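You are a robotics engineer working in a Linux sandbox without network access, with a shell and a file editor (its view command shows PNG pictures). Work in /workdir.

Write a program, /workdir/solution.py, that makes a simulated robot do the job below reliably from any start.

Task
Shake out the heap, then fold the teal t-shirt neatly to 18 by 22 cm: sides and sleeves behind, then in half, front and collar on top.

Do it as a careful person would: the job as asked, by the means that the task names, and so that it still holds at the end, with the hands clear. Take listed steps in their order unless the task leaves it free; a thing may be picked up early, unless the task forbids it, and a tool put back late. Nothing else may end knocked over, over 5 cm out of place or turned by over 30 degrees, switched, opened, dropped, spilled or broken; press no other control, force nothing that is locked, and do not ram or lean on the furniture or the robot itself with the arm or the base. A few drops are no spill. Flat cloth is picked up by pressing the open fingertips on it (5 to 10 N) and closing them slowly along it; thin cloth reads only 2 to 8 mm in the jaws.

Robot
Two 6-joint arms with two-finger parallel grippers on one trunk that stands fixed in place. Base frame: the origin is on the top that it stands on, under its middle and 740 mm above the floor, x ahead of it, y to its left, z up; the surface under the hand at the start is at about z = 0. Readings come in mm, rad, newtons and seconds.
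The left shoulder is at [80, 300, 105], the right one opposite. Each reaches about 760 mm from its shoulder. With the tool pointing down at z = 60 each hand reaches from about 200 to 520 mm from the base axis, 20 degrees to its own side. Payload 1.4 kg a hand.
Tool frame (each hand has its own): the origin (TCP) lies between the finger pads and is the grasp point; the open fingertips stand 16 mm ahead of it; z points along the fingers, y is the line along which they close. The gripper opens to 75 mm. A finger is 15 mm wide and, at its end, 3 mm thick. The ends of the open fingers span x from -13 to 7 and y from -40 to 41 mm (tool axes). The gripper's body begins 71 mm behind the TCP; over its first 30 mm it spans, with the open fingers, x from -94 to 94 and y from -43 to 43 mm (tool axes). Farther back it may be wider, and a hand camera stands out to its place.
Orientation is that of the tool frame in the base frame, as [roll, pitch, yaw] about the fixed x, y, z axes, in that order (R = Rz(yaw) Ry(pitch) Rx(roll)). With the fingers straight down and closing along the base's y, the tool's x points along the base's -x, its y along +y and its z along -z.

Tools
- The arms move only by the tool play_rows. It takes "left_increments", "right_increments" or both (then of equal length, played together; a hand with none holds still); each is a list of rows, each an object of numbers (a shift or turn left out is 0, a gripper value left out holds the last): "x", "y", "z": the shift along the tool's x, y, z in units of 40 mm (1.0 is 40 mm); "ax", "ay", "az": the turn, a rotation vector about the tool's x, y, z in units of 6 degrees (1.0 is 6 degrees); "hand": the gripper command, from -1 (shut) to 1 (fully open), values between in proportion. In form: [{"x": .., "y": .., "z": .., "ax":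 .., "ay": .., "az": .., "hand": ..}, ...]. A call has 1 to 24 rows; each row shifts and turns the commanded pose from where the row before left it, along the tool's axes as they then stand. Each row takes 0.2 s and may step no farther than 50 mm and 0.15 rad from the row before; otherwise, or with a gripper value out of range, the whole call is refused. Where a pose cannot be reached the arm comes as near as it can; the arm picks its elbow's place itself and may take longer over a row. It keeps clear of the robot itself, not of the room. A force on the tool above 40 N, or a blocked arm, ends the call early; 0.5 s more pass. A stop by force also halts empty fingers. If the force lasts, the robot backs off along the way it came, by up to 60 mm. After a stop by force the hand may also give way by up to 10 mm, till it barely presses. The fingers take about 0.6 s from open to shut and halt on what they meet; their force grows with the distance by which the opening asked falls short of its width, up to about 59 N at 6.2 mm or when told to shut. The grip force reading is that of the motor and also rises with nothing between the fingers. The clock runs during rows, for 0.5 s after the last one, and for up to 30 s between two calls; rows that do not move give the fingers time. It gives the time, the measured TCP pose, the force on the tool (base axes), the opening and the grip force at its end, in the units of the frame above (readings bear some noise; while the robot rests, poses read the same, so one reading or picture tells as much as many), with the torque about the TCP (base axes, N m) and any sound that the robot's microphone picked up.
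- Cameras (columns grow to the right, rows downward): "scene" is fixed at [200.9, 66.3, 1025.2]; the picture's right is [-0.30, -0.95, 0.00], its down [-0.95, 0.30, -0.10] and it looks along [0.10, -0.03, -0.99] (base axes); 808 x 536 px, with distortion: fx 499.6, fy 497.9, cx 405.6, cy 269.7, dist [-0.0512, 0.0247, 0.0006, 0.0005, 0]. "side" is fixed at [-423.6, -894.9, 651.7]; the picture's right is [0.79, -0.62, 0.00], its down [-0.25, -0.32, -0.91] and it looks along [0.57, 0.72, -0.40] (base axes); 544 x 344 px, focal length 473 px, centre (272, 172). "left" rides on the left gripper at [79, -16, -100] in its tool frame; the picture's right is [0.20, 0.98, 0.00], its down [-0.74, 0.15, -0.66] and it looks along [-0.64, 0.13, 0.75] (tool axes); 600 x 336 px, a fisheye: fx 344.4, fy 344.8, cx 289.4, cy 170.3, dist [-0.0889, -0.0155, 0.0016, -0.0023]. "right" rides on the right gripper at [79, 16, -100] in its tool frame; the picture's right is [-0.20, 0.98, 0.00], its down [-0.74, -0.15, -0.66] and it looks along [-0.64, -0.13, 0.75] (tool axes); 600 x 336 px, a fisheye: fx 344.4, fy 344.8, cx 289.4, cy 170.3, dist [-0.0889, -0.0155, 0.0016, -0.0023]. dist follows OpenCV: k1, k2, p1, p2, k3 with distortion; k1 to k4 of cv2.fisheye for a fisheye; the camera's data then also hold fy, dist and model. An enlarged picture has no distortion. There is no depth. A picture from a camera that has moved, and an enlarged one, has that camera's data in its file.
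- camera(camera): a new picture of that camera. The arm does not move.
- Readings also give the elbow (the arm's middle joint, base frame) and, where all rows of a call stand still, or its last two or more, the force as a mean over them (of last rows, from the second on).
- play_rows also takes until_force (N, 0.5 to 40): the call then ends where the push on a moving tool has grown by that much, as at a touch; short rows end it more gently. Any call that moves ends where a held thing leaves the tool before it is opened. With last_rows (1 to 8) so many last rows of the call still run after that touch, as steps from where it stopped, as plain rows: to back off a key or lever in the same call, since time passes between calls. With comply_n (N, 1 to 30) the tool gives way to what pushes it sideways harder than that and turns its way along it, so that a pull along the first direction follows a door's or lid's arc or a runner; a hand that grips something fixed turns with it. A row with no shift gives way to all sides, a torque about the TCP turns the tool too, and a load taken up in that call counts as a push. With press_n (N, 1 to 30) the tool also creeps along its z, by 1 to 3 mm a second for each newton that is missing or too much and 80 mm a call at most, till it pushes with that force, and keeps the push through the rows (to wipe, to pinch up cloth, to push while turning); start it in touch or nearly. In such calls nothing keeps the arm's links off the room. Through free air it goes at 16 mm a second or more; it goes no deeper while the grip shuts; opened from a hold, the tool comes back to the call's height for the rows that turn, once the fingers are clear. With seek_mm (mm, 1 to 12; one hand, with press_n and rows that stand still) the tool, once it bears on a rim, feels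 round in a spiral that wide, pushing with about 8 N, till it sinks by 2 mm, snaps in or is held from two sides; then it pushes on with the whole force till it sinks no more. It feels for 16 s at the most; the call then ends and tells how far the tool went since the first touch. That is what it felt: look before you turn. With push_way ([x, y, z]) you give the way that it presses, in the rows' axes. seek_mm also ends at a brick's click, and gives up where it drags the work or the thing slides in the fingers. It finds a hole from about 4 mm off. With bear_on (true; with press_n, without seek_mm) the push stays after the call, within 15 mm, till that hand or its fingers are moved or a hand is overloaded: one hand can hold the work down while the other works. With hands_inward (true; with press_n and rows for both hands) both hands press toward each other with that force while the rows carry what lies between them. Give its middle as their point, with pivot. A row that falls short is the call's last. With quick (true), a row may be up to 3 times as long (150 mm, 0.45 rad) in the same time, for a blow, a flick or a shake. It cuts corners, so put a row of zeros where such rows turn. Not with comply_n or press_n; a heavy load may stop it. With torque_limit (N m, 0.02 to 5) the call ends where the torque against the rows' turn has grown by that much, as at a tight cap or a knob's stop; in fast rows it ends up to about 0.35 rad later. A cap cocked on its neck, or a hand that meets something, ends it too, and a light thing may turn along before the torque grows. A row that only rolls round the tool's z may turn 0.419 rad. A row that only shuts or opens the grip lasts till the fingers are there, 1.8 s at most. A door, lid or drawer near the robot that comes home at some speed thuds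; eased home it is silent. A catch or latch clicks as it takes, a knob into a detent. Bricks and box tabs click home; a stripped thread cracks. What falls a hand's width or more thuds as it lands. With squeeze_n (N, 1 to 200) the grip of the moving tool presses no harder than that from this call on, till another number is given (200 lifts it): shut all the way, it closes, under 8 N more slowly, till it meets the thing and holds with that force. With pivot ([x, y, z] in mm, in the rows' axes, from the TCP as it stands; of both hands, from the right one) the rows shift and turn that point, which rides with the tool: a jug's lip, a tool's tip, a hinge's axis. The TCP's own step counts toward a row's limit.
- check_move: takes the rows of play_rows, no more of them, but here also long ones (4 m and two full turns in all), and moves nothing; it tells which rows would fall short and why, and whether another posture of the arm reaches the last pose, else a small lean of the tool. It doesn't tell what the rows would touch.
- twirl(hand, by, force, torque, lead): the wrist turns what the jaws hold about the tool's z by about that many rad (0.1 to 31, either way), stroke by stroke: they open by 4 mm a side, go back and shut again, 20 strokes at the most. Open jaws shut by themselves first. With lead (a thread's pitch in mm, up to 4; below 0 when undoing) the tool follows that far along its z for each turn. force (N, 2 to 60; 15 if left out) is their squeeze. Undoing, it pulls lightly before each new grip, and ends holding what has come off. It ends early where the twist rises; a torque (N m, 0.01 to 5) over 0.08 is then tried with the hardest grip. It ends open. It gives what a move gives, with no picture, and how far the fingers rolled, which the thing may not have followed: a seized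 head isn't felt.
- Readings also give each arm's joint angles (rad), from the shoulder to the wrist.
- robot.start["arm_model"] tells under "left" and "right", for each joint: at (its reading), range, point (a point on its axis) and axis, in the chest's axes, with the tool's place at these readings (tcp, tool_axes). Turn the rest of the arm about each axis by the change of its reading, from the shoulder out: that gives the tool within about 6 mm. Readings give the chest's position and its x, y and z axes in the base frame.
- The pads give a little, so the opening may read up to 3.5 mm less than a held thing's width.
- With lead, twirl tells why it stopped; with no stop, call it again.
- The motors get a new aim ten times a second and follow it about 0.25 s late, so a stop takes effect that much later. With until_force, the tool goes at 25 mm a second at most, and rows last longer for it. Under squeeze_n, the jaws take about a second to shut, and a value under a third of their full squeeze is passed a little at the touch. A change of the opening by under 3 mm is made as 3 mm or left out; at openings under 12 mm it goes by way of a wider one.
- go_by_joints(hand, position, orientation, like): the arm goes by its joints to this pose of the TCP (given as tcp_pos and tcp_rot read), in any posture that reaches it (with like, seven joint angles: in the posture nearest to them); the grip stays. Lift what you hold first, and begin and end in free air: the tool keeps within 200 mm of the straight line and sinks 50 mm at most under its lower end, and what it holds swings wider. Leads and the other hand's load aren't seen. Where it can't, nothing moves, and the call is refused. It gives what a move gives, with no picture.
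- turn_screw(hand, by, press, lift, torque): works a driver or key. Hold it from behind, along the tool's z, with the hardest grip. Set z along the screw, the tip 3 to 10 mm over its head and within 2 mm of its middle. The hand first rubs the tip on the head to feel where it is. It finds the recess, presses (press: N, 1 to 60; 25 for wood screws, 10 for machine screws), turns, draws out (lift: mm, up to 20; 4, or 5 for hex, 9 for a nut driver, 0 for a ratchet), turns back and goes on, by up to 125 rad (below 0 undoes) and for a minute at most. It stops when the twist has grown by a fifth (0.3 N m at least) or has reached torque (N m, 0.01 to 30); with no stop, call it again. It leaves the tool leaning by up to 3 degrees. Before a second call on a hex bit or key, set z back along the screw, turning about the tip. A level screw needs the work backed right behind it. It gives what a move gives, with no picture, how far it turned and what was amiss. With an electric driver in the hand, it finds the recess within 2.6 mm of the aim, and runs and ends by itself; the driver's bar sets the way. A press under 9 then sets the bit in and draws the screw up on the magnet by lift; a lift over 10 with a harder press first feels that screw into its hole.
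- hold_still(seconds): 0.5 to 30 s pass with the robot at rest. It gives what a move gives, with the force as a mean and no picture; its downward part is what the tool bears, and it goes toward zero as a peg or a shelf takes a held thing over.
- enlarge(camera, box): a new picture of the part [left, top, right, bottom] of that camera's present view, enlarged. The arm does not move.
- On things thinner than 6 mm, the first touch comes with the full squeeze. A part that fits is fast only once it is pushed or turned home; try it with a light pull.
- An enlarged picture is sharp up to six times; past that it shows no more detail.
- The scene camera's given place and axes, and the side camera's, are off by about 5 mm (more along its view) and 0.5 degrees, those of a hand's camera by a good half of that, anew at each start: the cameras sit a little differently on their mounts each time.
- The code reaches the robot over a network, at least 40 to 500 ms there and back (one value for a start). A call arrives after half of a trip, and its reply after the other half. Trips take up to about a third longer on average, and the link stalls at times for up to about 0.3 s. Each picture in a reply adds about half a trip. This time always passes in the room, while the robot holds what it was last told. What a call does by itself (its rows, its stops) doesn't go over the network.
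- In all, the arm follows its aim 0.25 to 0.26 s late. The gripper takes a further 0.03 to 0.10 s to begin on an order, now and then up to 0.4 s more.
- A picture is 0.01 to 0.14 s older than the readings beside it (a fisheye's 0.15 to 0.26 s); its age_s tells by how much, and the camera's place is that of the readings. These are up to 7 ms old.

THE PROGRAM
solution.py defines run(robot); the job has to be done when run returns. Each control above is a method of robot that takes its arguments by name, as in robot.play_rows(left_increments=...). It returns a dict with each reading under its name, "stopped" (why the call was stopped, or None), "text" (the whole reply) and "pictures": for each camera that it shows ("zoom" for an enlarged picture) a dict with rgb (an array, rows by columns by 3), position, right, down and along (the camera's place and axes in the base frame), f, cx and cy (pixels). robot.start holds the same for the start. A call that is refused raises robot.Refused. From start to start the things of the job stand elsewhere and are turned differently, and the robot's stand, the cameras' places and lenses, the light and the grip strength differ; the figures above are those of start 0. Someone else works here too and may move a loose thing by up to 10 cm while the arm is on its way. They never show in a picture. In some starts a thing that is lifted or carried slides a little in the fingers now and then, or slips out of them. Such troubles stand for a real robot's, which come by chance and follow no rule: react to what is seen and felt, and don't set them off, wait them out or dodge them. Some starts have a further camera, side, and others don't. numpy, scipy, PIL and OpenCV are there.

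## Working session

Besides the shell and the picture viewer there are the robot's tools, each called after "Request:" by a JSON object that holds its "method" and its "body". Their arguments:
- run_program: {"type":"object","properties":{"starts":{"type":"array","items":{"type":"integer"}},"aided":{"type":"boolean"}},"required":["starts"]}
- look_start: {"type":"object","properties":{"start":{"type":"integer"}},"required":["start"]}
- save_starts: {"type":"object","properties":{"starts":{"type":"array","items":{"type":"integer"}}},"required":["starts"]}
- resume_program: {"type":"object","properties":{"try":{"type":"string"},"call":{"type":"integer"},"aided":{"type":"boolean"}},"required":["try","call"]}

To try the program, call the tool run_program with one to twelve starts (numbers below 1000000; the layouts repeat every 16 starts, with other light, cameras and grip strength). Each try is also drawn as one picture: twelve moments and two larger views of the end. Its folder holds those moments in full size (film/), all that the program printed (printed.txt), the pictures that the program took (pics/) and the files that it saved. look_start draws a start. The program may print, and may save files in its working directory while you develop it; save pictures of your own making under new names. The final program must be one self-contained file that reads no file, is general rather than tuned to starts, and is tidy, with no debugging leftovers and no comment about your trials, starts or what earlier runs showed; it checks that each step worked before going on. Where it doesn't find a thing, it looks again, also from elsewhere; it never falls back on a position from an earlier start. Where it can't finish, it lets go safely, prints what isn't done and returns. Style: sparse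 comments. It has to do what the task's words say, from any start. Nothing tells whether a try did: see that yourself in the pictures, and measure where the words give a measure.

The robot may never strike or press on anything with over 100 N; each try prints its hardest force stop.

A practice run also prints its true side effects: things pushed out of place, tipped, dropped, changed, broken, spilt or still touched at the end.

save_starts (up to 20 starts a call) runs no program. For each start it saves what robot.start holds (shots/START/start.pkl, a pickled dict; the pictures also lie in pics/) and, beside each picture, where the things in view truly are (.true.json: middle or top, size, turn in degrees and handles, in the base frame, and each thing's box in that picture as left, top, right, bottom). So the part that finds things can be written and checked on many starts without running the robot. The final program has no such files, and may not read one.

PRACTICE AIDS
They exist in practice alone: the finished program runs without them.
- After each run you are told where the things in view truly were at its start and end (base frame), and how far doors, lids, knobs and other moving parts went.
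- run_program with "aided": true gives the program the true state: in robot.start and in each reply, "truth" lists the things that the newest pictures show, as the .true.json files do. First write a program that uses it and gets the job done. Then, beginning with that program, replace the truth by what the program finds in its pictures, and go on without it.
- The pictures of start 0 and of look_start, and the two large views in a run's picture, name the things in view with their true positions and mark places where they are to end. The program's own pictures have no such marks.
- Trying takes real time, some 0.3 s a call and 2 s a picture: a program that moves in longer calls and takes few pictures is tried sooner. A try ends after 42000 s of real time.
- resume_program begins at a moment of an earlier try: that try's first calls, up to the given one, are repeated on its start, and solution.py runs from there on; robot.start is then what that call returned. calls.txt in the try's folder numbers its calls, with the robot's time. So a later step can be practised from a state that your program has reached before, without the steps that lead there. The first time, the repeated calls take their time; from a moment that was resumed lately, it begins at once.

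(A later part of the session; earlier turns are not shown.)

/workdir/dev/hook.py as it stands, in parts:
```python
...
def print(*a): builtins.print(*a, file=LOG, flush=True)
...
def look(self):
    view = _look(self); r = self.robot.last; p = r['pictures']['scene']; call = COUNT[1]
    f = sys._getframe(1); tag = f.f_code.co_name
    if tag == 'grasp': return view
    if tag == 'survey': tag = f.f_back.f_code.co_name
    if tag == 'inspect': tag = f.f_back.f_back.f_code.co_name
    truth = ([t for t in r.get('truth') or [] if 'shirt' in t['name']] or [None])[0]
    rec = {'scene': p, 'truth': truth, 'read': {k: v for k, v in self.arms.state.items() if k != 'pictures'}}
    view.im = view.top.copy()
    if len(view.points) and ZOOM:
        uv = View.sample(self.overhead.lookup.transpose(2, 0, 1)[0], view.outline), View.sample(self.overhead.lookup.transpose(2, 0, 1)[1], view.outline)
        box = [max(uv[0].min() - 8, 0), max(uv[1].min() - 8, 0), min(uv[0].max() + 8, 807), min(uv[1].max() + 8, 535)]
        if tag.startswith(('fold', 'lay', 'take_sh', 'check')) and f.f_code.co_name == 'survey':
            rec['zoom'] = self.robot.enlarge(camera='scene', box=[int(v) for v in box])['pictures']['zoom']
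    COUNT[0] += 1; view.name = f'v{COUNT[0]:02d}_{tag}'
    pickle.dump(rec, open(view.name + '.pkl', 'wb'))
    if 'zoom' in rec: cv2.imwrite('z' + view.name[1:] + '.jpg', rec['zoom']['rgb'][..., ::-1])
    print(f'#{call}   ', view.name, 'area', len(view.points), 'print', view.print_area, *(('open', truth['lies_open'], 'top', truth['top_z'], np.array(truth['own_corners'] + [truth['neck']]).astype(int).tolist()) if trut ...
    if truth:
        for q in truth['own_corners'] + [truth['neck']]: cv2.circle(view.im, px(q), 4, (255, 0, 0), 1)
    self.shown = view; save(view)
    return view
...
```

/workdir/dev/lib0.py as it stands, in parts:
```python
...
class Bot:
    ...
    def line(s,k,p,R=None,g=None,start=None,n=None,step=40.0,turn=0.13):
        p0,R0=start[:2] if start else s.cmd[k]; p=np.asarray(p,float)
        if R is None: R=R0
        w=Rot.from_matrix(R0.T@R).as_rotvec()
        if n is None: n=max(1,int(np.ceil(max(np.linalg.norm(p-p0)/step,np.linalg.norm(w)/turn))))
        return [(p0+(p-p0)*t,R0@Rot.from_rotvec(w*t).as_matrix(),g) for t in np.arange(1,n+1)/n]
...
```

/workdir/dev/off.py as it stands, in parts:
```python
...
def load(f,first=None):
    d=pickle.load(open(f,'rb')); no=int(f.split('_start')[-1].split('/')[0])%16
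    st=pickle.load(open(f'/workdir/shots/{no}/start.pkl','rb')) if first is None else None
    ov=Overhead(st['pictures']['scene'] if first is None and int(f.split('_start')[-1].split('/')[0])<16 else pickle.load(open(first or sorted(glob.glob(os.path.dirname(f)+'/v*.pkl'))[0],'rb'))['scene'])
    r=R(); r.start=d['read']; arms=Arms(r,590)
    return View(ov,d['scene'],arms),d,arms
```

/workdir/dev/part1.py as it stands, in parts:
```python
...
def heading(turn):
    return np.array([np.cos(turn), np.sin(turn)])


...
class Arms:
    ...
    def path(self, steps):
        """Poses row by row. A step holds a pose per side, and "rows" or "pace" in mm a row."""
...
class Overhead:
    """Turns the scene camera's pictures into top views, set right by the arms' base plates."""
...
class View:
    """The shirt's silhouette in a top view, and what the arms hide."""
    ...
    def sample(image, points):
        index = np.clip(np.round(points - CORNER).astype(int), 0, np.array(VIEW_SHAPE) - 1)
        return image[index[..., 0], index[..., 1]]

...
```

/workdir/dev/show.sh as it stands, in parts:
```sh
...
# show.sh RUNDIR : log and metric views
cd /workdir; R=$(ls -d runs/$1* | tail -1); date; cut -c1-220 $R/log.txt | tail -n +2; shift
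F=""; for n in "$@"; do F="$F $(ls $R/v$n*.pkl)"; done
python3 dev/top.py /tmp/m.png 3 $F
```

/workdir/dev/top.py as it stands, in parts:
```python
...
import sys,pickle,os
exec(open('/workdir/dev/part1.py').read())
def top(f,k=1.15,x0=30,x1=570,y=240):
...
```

View /tmp/m3.png

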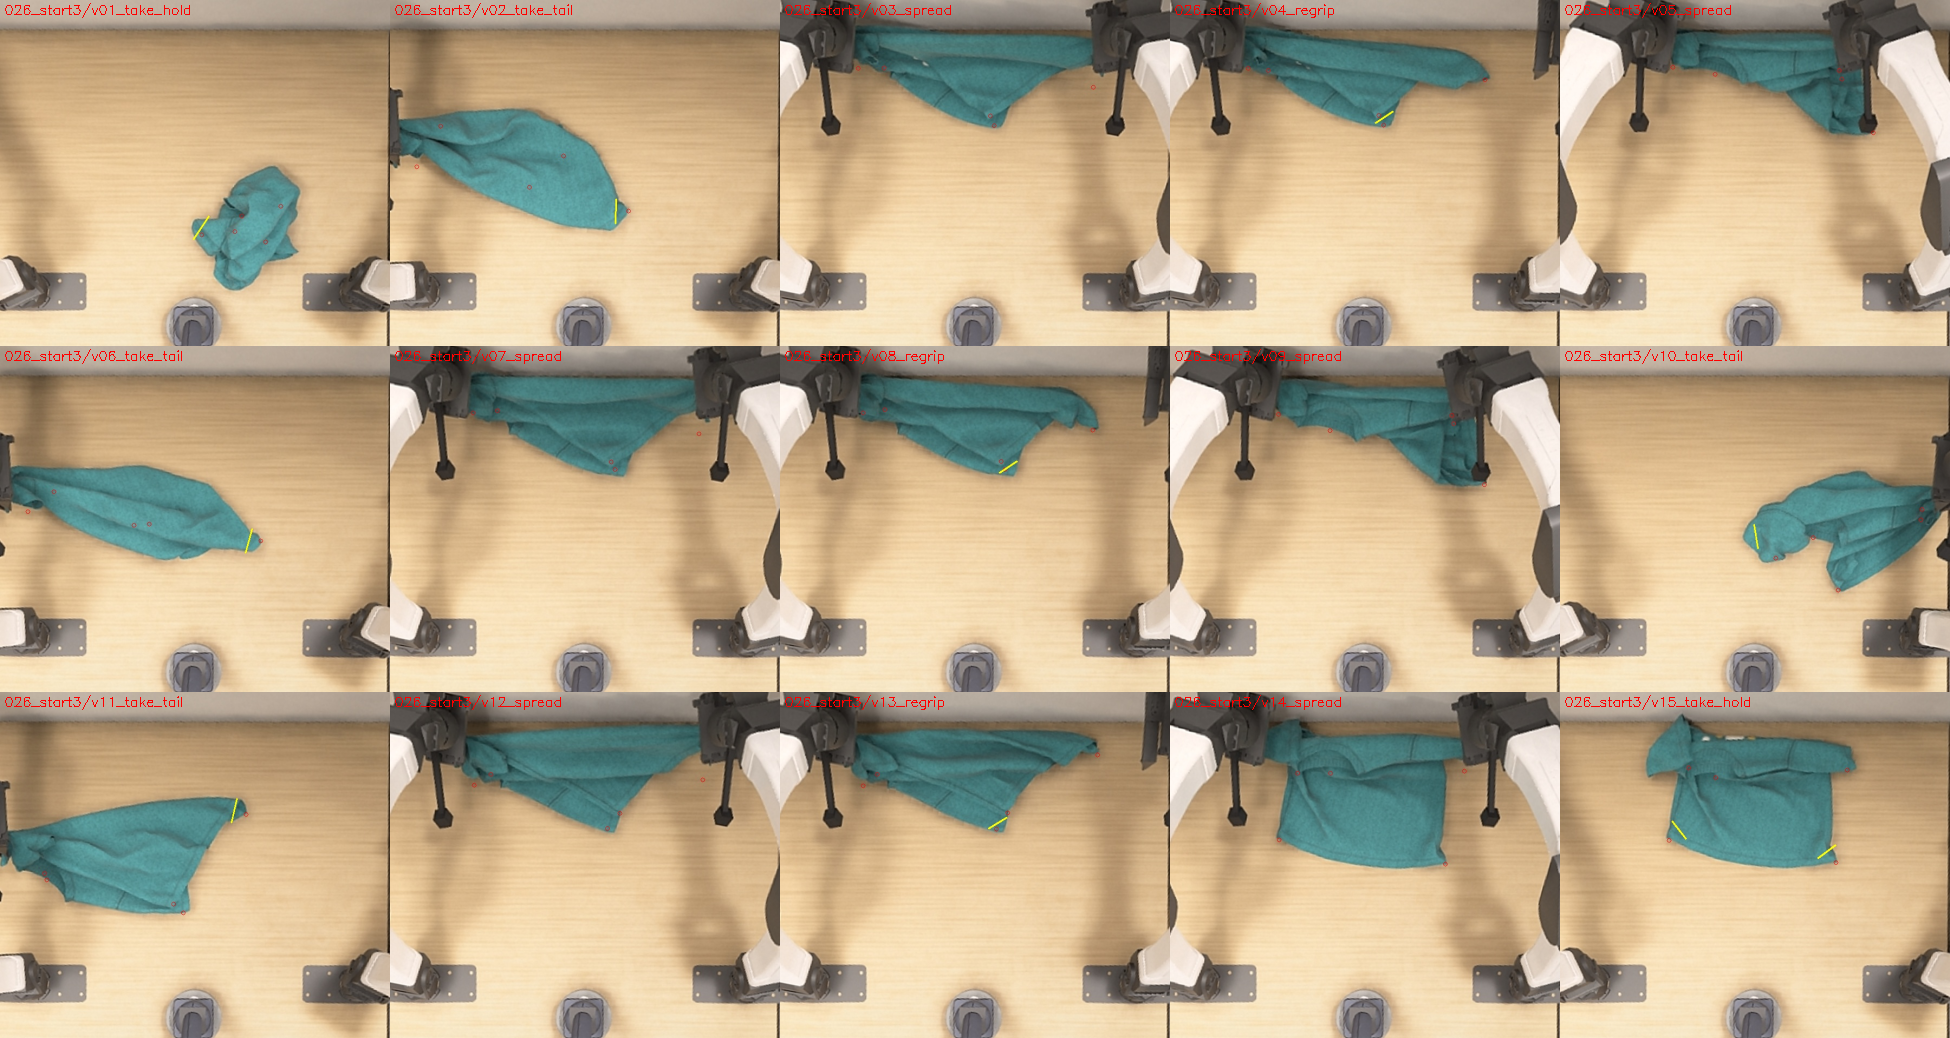

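View /tmp/m10.png

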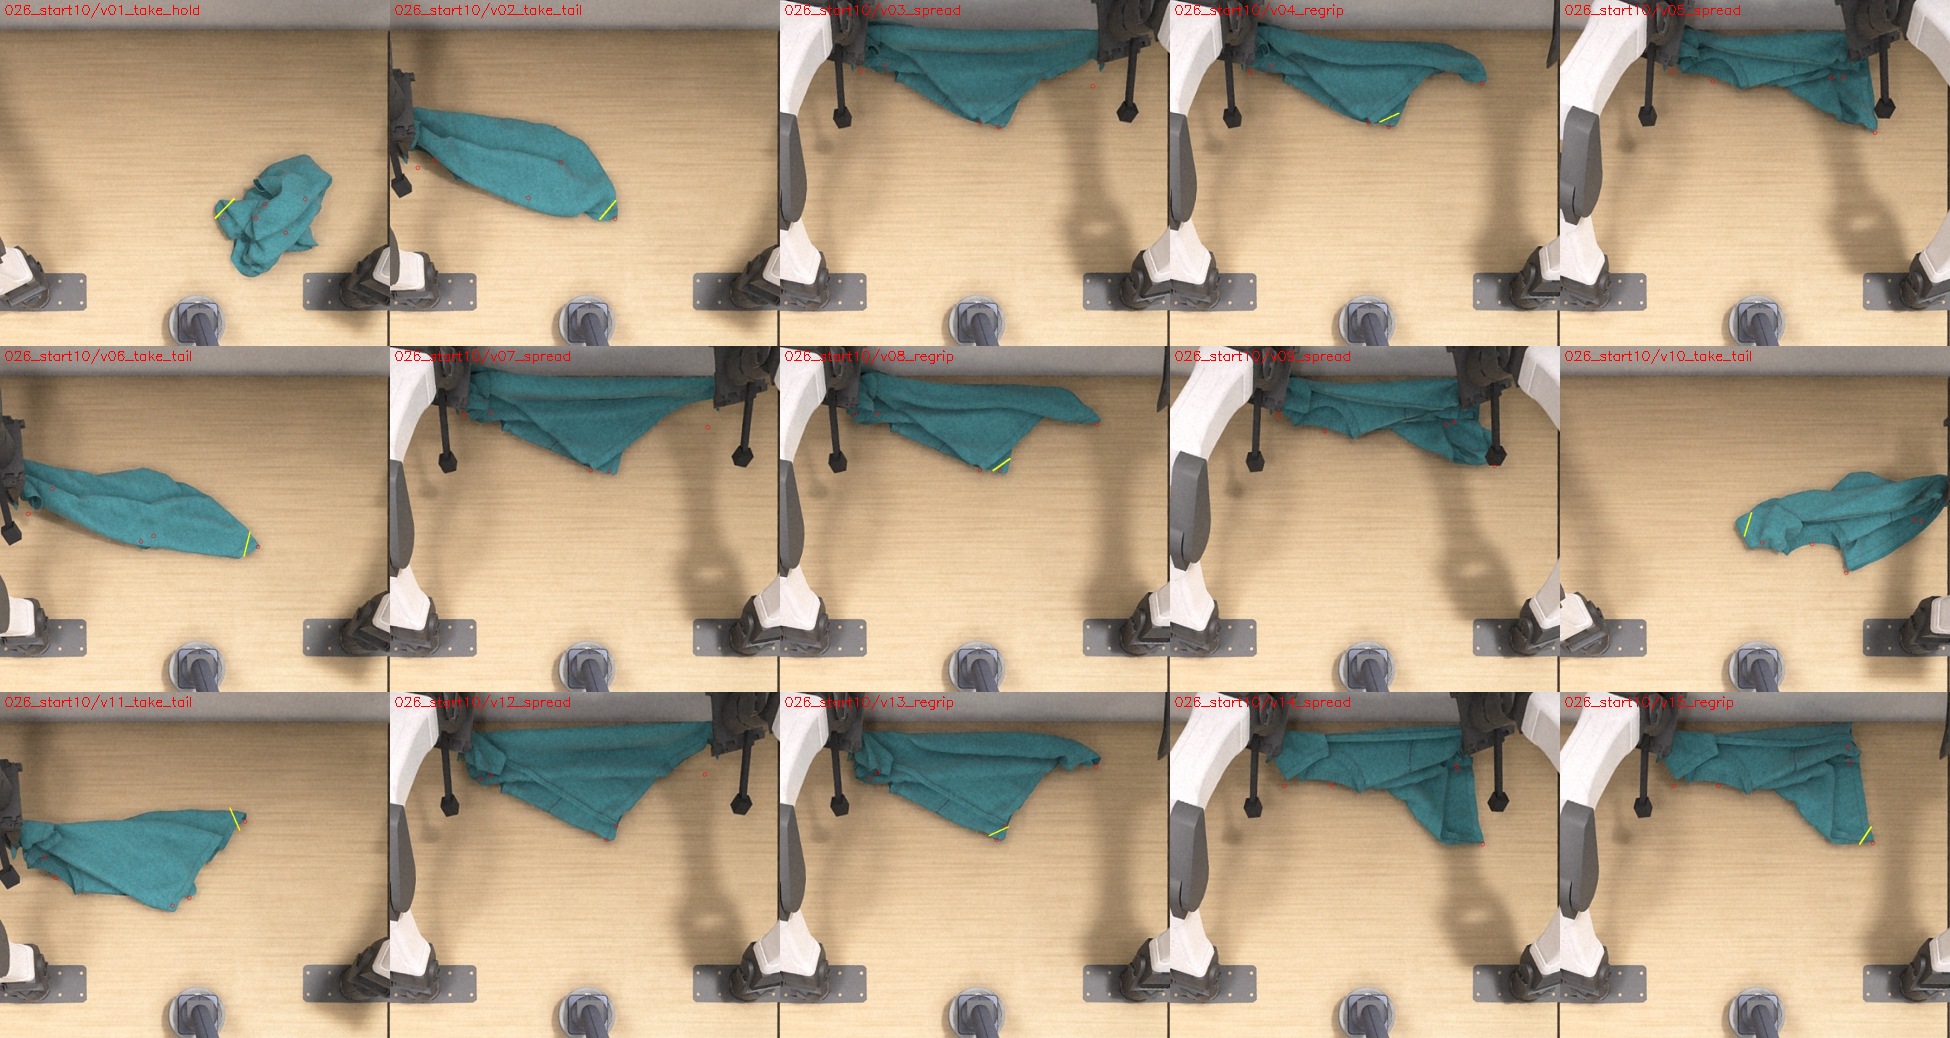

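View /tmp/m2.png

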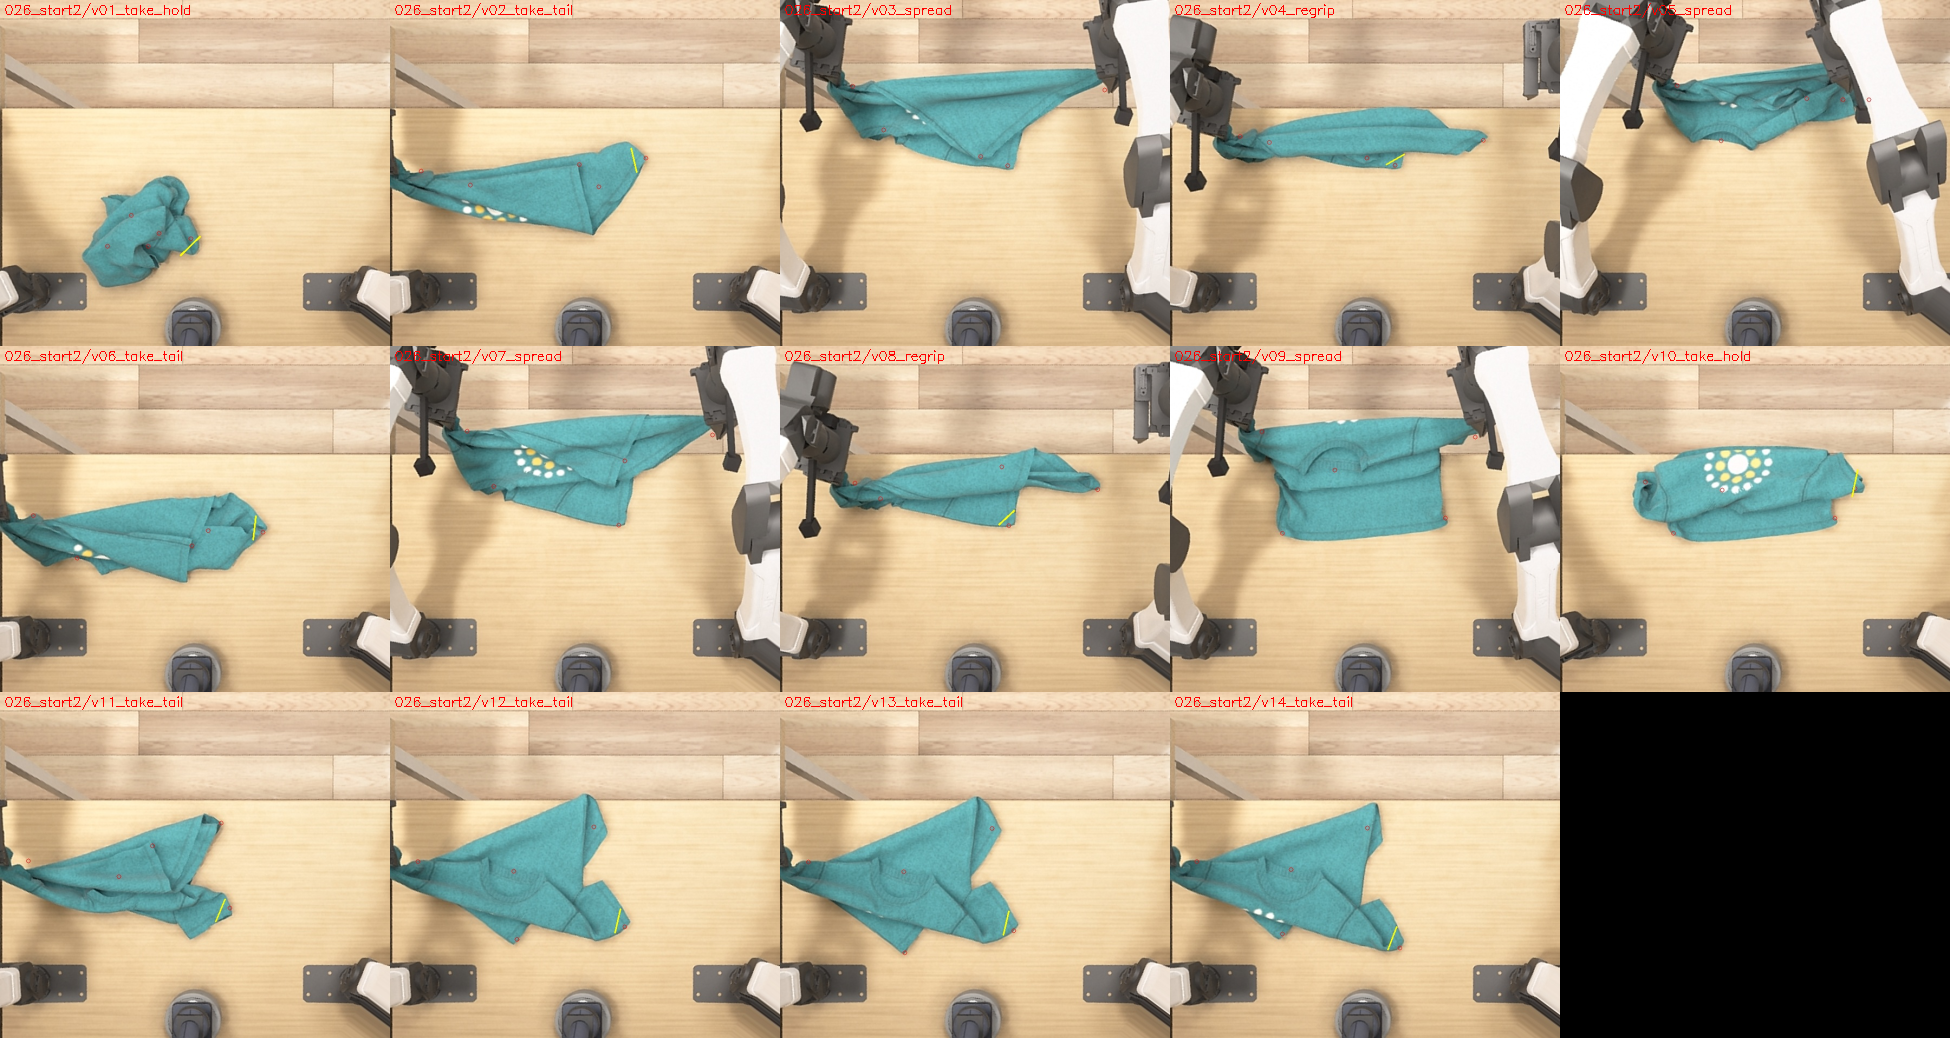

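```bash
cd /workdir; cat dev/top.py; cat > /tmp/rg.py <<'E'
import glob, pickle, re, sys, cv2, numpy as np
sys.path.insert(0,'dev')
exec(open('dev/part1.py').read())
tiles=[]
for f in sorted(glob.glob('runs/02[16]_start*/v*_regrip.pkl')):
    d=f.rsplit('/',1)[0]; log=open(d+'/log.txt').read().split('\n')
    name=f.split('/')[-1][:-4]
    i=[k for k,l in enumerate(log) if name in l][0]
    pin=[l for l in log[i:i+3] if 'pinch' in l]
    gr=[l for l in log[i:i+8] if '] grasp' in l]
    nxt=[l for l in log[i+1:] if l.startswith('fit')]
    r=pickle.load(open(f,'rb'))
    o=Overhead(pickle.load(open(sorted(glob.glob(d+'/v01*.pkl'))[0],'rb'))['scene'])
    x,y=np.mgrid[520:270:-0.5,260:-260:-0.5]
    lk=np.dstack([View.sample(o.lookup[...,0],np.dstack([x,y])),View.sample(o.lookup[...,1],np.dstack([x,y]))])
    lk=cv2.GaussianBlur(lk,(0,0),2)
    im=cv2.remap(r['scene']['rgb'],lk,None,cv2.INTER_CUBIC)
    g=np.clip((im.astype(float)-10)*1.5,0,255).astype(np.uint8).copy()
    P=lambda q:(int((260-q[1])*2),int((520-q[0])*2))
    for k,q in enumerate(r['truth']['own_corners']): cv2.putText(g,'BDAC'[k] if 0 else str(k),P(q),0,0.8,(255,0,0),2); cv2.circle(g,P(q),4,(255,0,0),-1)
    if pin:
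        m=re.findall(r'-?[\d.]+',pin[0]); q=np.array(m[:2],float); c=heading(np.radians(float(m[2])))
        cv2.line(g,P(q+19*c),P(q-19*c),(255,255,0),2)
    op=re.findall(r'o([\d.]+) ',gr[2])[0] if len(gr)>2 else ''
    cv2.putText(g,f"{d[5:]} {name[:3]} o{op} {nxt[0][:8] if nxt else ''}",(5,490),0,1.1,(255,0,255),2)
    print(d,name,op,nxt[:1])
    tiles.append(cv2.resize(g,None,fx=0.46,fy=0.46,interpolation=cv2.INTER_AREA))
while len(tiles)%4: tiles.append(tiles[0]*0)
cv2.imwrite('/tmp/m.png',np.vstack([np.hstack(tiles[i:i+4]) for i in range(0,len(tiles),4)])[...,::-1])
E
python3 /tmp/rg.py
```

```text
"""metric top views with a grid from saved zooms: top.py out.png cols pkl..."""
import sys,pickle,os
exec(open('/workdir/dev/part1.py').read())
def top(f,k=1.15,x0=30,x1=570,y=240):
    d=pickle.load(open(f,'rb')); run=os.path.dirname(f); no=int(run.split('_start')[-1])
    pic=d.get('zoom',d['scene']); ov=Overhead(d['scene'])
    first=sorted(g for g in os.listdir(run) if g.endswith('.pkl'))[0]
    X,Y=np.meshgrid(np.arange(x1,x0,-1/k),np.arange(y,-y,-1/k),indexing='ij')
    got={}
    class O(Overhead):
        def set_up(s,p,shift,scale): got['c']=shift,scale; Overhead.set_up(s,p,shift,scale)
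    O(pickle.load(open(os.path.join(run,first),'rb'))['scene']); shift,scale=got['c']
    z=(X+1j*Y)*scale+shift; P=np.dstack([z.real,z.imag,np.full(X.shape,8.)])
    im=cv2.remap(d['scene']['rgb'],project(d['scene'],P),None,cv2.INTER_CUBIC)
    if 'zoom' in d: cv2.remap(pic['rgb'],project(pic,P),None,cv2.INTER_CUBIC,dst=im,borderMode=cv2.BORDER_TRANSPARENT)
    im=np.ascontiguousarray(im[...,::-1])
    for x in range(50,x1,50):
        for yy in range(-200,201,50): cv2.drawMarker(im,(int((y-yy)*k),int((x1-x)*k)),(0,0,255) if yy==0 or x%100==0 and yy%100==0 else (0,0,0),cv2.MARKER_CROSS,5)
        if x%100==0: cv2.putText(im,str(x),(2,int((x1-x)*k)+4),0,.4,(0,0,160))
    cv2.putText(im,os.path.basename(run)+'/'+os.path.basename(f)[:-4],(2,12),0,.45,(0,0,255)); return im
ims=[top(f) for f in sys.argv[3:]]; c=int(sys.argv[2]); ims+=[ims[0]*0]*(-len(ims)%c)
cv2.imwrite(sys.argv[1],np.vstack([np.hstack(ims[i:i+c]) for i in range(0,len(ims),c)]))
runs/021_start0 v04_regrip  []
runs/021_start1 v04_regrip  []
runs/021_start12 v04_regrip  []
runs/021_start14 v04_regrip  []
runs/021_start14 v09_regrip  []
runs/021_start2 v04_regrip  []Traceback (most recent call last):
  File "/tmp/rg.py", line 22, in <module>
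    m=re.findall(r'-?[\d.]+',pin[0]); q=np.array(m[:2],float); c=heading(np.radians(float(m[2])))
                                                                                          ~^^^
IndexError: list index out of range
```

```bash
cd /workdir; grep -A6 v04_regrip runs/021_start2/log.txt | cut -c1-170; grep -A6 v04_regrip runs/021_start0/log.txt | cut -c1-170; sed -i "s/if 'pinch' in l\]/if 'closing' in l]/; s/if '\] grasp' in l\]/if '] grasp' in l or '] pinch' in l]/" /tmp/rg.py; python3 /tmp/rg.py
```

```text
#19    v04_regrip area 3121 print 19 open 0.09 top 99.0 [[378, 164, -391], [478, 205, -246], [439, 221, 54], [375, 169, -306], [405, 144, -49]]
#20 [37.0|1007] regrip r [ 402 -301  174] e[ 2 -1  4] F[1 0 1] o59.5 f0 t-0
#21    v05_regrip area 1824 print 0 open 0.09 top 99.0 [[388, 249, -396], [482, 255, -245], [439, 221, 54], [386, 208, -312], [402, 157, -58]]
setback: the place to pinch is out of reach
#22 [38.9|1040] let_go r [ 294 -410  165] e[4 0 0] F[ 0 -1  0] o74.6 f0 t-0
#23 [43.7|1137] take_tail l [ 263 -198  543] e[3 2 3] F[ 0  2 -1] o3.0 f59 t-0
#24 [46.9|1219] take_tail l [282 310  99] e[2 0 4] F[ 0 -1  1] o3.0 f59 t0
#18    v04_regrip area 49932 print 0 open 0.36 top 96.0 [[453, -232, 10], [373, -46, 9], [473, 221, 47], [371, -86, 1], [458, 151, 2]]
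    pinch right [385.74 -85.36] closing 130 fingers [ 0.  0. -1.]
#19 [46.8|1223] grasp r [387 -84   4] e[ 1  1 11] F[0 0 5] o42.1 f0 t0
#20 [52.7|1399] grasp r [387 -85   4] e[ 2  0 11] F[1 2 6] o5.0 f9 t0
#21 [55.7|1491] spread l [244 168 463] e[-1 -2 -7] F[1 1 0] o3.1 f59 t-0 | r [ 244 -168  466] e[-1  2 -4] F[1 1 3] o4.8 f8 t0
#22 [56.8|1519] spread l [244 181 467] e[-1 -5 -3] F[ 0 -1  1] o3.1 f59 t0 | r [ 246 -180  467] e[ 1  6 -3] F[0 1 0] o4.8 f8 t0
#23 [57.9|1542] spread l [246 191 467] e[  1 -11  -3] F[ 0 -3  2] o3.2 f59 t-1 | r [ 245 -191  468] e[ 0 11 -2] F[0 4 3] o4.9 f8 t1
runs/021_start0 v04_regrip  []
runs/021_start1 v04_regrip  []
runs/021_start12 v04_regrip  []
runs/021_start14 v04_regrip  []
runs/021_start14 v09_regrip  []
runs/021_start2 v04_regrip  []
runs/021_start2 v05_regrip  []
runs/021_start2 v08_regrip  []
runs/021_start2 v09_regrip  []
runs/021_start2 v12_regrip  []
runs/021_start2 v13_regrip  []
runs/021_start2 v16_regrip  []
runs/021_start2 v17_regrip  []
runs/021_start2 v20_regrip  []
runs/021_start2 v21_regrip  []
runs/021_start2 v26_regrip  []
runs/021_start2 v27_regrip  []
runs/021_start5 v04_regrip  []
runs/021_start5 v08_regrip  []
runs/021_start5 v10_regrip  []
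runs/021_start5 v15_regrip  []
runs/021_start6 v07_regrip  []
runs/021_start9 v04_regrip  []
runs/026_start10 v04_regrip 3.4 ['fit 0.53877544 161.19522784697816']
runs/026_start10 v08_regrip 3.4 ['fit 0.5309644 166.81641616299225']
runs/026_start10 v13_regrip 3.8 ['fit 0.5215163 169.19737989562293']
runs/026_start10 v15_regrip  []
runs/026_start11 v05_regrip 3.1 ['fit 0.968372 201.33821906955154']
runs/026_start13 v04_regrip 3.7 ['fit 0.9213805 201.25863968205823']
runs/026_start2 v04_regrip 1.4 ['fit 0.6001917 155.353785715845']
runs/026_start2 v08_regrip 1.8 ['fit 0.9846448 201.86788490923607']
runs/026_start3 v04_regrip 3.3 ['fit 0.53224146 159.71137244802372']
runs/026_start3 v08_regrip 5.6 ['fit 0.482653 166.01115818449983']
runs/026_start3 v13_regrip 2.6 ['fit 0.89261734 188.55894988130675']
runs/026_start4 v04_regrip 3.8 ['fit 0.9923297 186.8098070313798']
runs/026_start7 v04_regrip 3.1 ['fit 0.94832534 187.69514021319569']
runs/026_start8 v04_regrip 4.1 ['fit 0.9558964 197.69649660964268']
```

```bash
cd /workdir; sed -i "s|    d=f.rsplit('/',1)\[0\];|    if '021_start2' in f: continue\n    d=f.rsplit('/',1)[0];|" /tmp/rg.py; python3 /tmp/rg.py >/dev/null
```

```text
(no output)
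```

View /tmp/m.png

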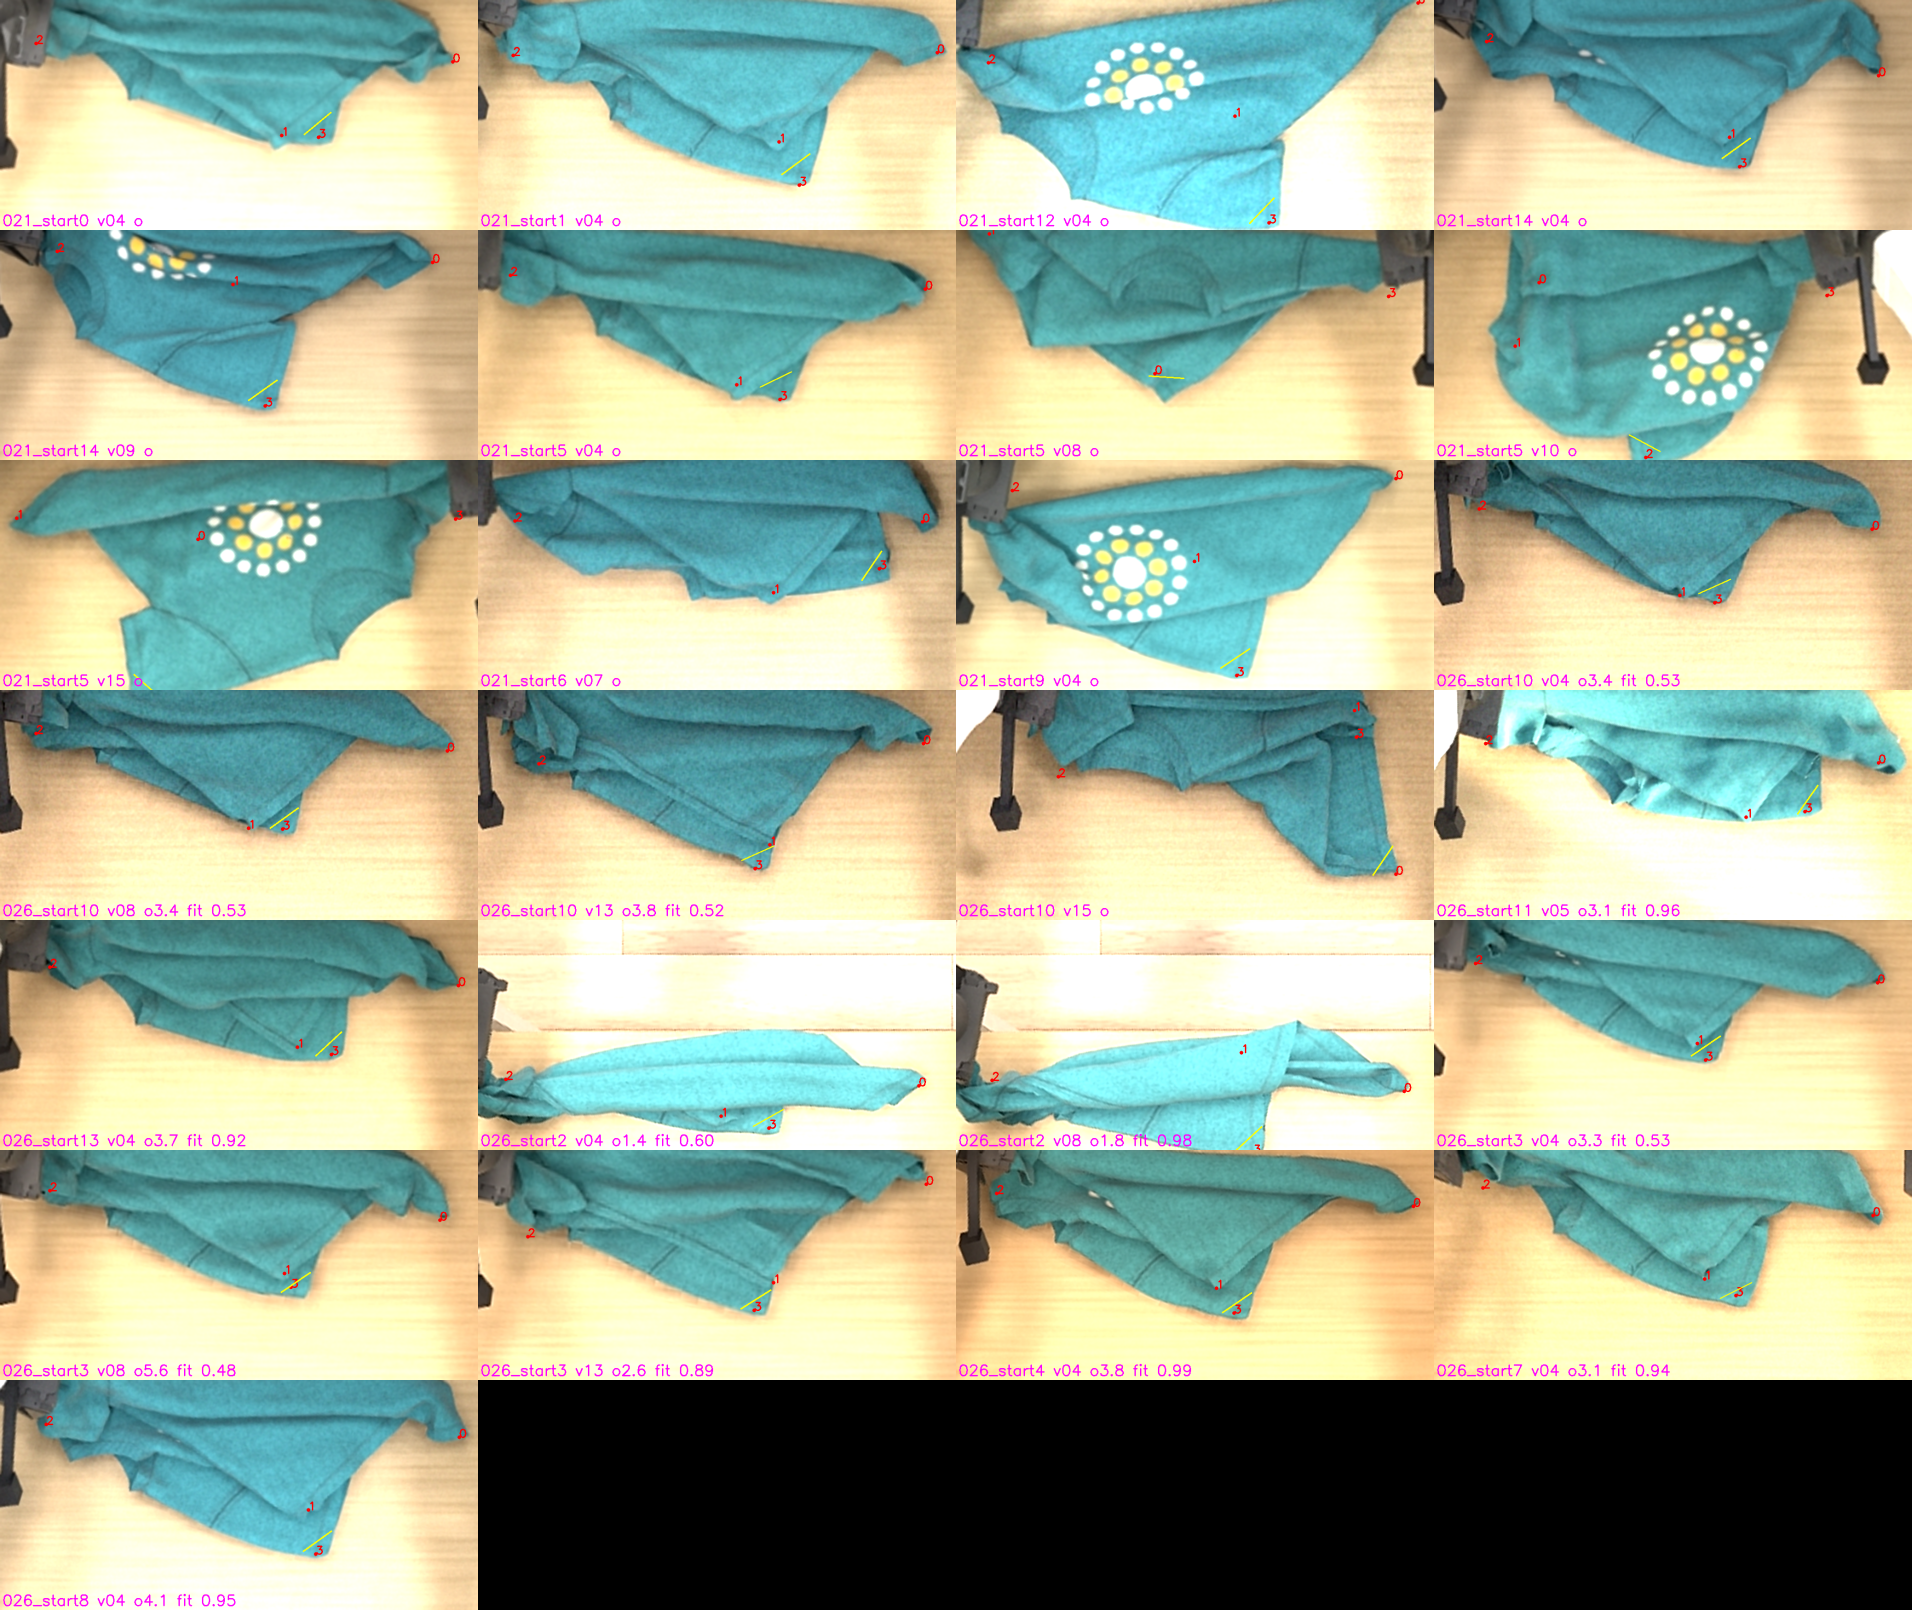

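```bash
cd /workdir; python3 dev/top.py /tmp/m.png 4 runs/026_start13/v09*.pkl runs/026_start13/v1[1]*.pkl runs/026_start13/v1[23]*.pkl runs/026_start7/v09*.pkl runs/026_start7/v1[136]*.pkl runs/026_start11/v1[0248]*.pkl; python3 -c "
import cv2;i=cv2.imread('/tmp/m.png');cv2.imwrite('/tmp/m.png',cv2.resize(i,None,fx=.88,fy=.88,interpolation=cv2.INTER_AREA))"; grep -A32 v09_fold runs/026_start13/log.txt | cut -c1-200
```

```text
#42    v09_fold_side area 132172 print 0 open 0.9 top 24.0 [[85, -151, 2], [96, 153, 2], [425, 165, 3], [375, -122, 1], [503, -8, 2]]
frame [84.78  5.35] [ 1.   -0.03] 427.9158157441589
   edge {'left': np.float64(201.9202932248691), 'right': np.float64(153.9439196005511)} line {'left': 88.0, 'right': 88.0}
    pinch left [393.63 192.82] closing 47 fingers [ 0.15 -0.16 -0.98]
    pinch right [134.26 149.83] closing 90 fingers [-0.29 -0.04 -0.96]
#45 [87.0|2099] grasp l [393 195  62] e[-1  2  2] F[-3  2 -1] o35.9 f0 t-0 | r [134 146  63] e[-1 -3  3] F[-3 -5 -2] o36.1 f0 t2
#47 [88.6|2120] grasp l [398 192   7] e[ 5  0 14] F[ 1  0 11] o35.9 f0 t-0 | r [133 150   5] e[-1  1 12] F[-2 -6  2] o36.1 f0 t-2
#48 [90.2|2188] grasp l [395 187   7] e[ 2 -4 14] F[1 0 8] o2.0 f53 t-1 | r [132 150   5] e[-2  0 19] F[ 0 -2  4] o2.9 f53 t-2
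#49 [92.7|2289] fold_side l [384  30  27] e[-4  1  2] F[-3  3 -1] o2.0 f53 t5 | r [133  45  25] e[ 2  0 -3] F[3 3 0] o2.9 f53 t42
#50    v10_fold_side area 59436 print 3 open 0.68 top 42.0 [[75, -141, 2], [95, 51, 34], [420, 41, 11], [373, -120, 1], [500, -5, 2]]
#51 [96.5|2394] fold_side l [290 406 162] e[ 0 -4 -3] F[ 0 -2 -2] o75.0 f0 t0 | r [ 291 -407  165] e[1 3 0] F[-3  1 -2] o75.0 f0 t0
#52    v11_fold_side area 100421 print 0 open 0.68 top 46.0 [[75, -141, 2], [92, 27, 19], [423, 38, 12], [373, -120, 1], [500, -5, 2]]
frame [79.08 13.06] [ 1.   -0.05] 432.1336003741659
   crease left [73. 74. 76. 79. 81. 82. 83. 84. 85. 86. 86. 87. 89. 90. 91. 91.]
   edge {'right': np.float64(176.8006585561132), 'left': np.float64(146.840822382148)} line {'right': np.float64(87.12778024267676), 'left': np.float64(96.0)}
    pinch right [ 378.15 -172.41] closing 128 fingers [ 0.16  0.14 -0.98]
    pinch left [ 117.77 -127.67] closing 86 fingers [-0.29  0.1  -0.95]
#55 [99.8|2407] grasp l [ 120 -131   56] e[ 2 -3 -4] F[-2  7 -2] o36.1 f0 t-0 | r [ 375 -175   61] e[-3 -3  1] F[2 0 1] o36.1 f0 t1
#57 [101.3|2433] grasp l [ 117 -131   13] e[ 0 -3 20] F[ 5 -4 10] o35.9 f0 t3 | r [ 381 -172    5] e[ 3 -1 12] F[1 0 9] o36.1 f0 t0
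#58 [107.2|2626] grasp l [ 116 -132   12] e[-1 -5 19] F[ 2 -3  8] o4.2 f14 t2 | r [ 378 -167    6] e[ 1  4 13] F[0 0 7] o2.4 f53 t2
#59 [109.7|2709] fold_side l [124 -48  32] e[ 4 -5  4] F[ 0 -1  2] o4.2 f14 t-43 | r [378 -62  27] e[-4 -3  2] F[-4 -3 -1] o2.2 f53 t-5
#60    v12_fold_side area 37290 print 1 open 0.47 top 57.0 [[83, -62, 35], [90, 18, 17], [421, 36, 12], [372, -95, 9], [497, -7, 2]]
#61 [118.1|2916] fold_side l [293 406 167] e[ 3 -4  2] F[-2 -1 -2] o74.8 f0 t-1 | r [ 289 -409  166] e[-1  1  1] F[-3  2 -3] o75.0 f0 t-0
#62    v13_take_shoulders area 66941 print 0 open 0.47 top 46.0 [[78, -42, 19], [91, 45, 18], [419, 35, 12], [359, -93, 10], [491, -14, 2]]
frame [79.85 48.27] [ 0.99 -0.16] 425.5164186816828
   crease left [61. 64. 67. 71. 74. 76. 79. 81. 83. 85. 86. 89. 92. 94. 96.]
Traceback (most recent call last):
  File "solution.py", line 1103, in run
    try: experiment(Job(Spy(robot)))
         ~~~~~~~~~~^^^^^^^^^^^^^^^^^
  File "solution.py", line 1111, in experiment
    job.fold_in_half()
    ~~~~~~~~~~~~~~~~^^
```

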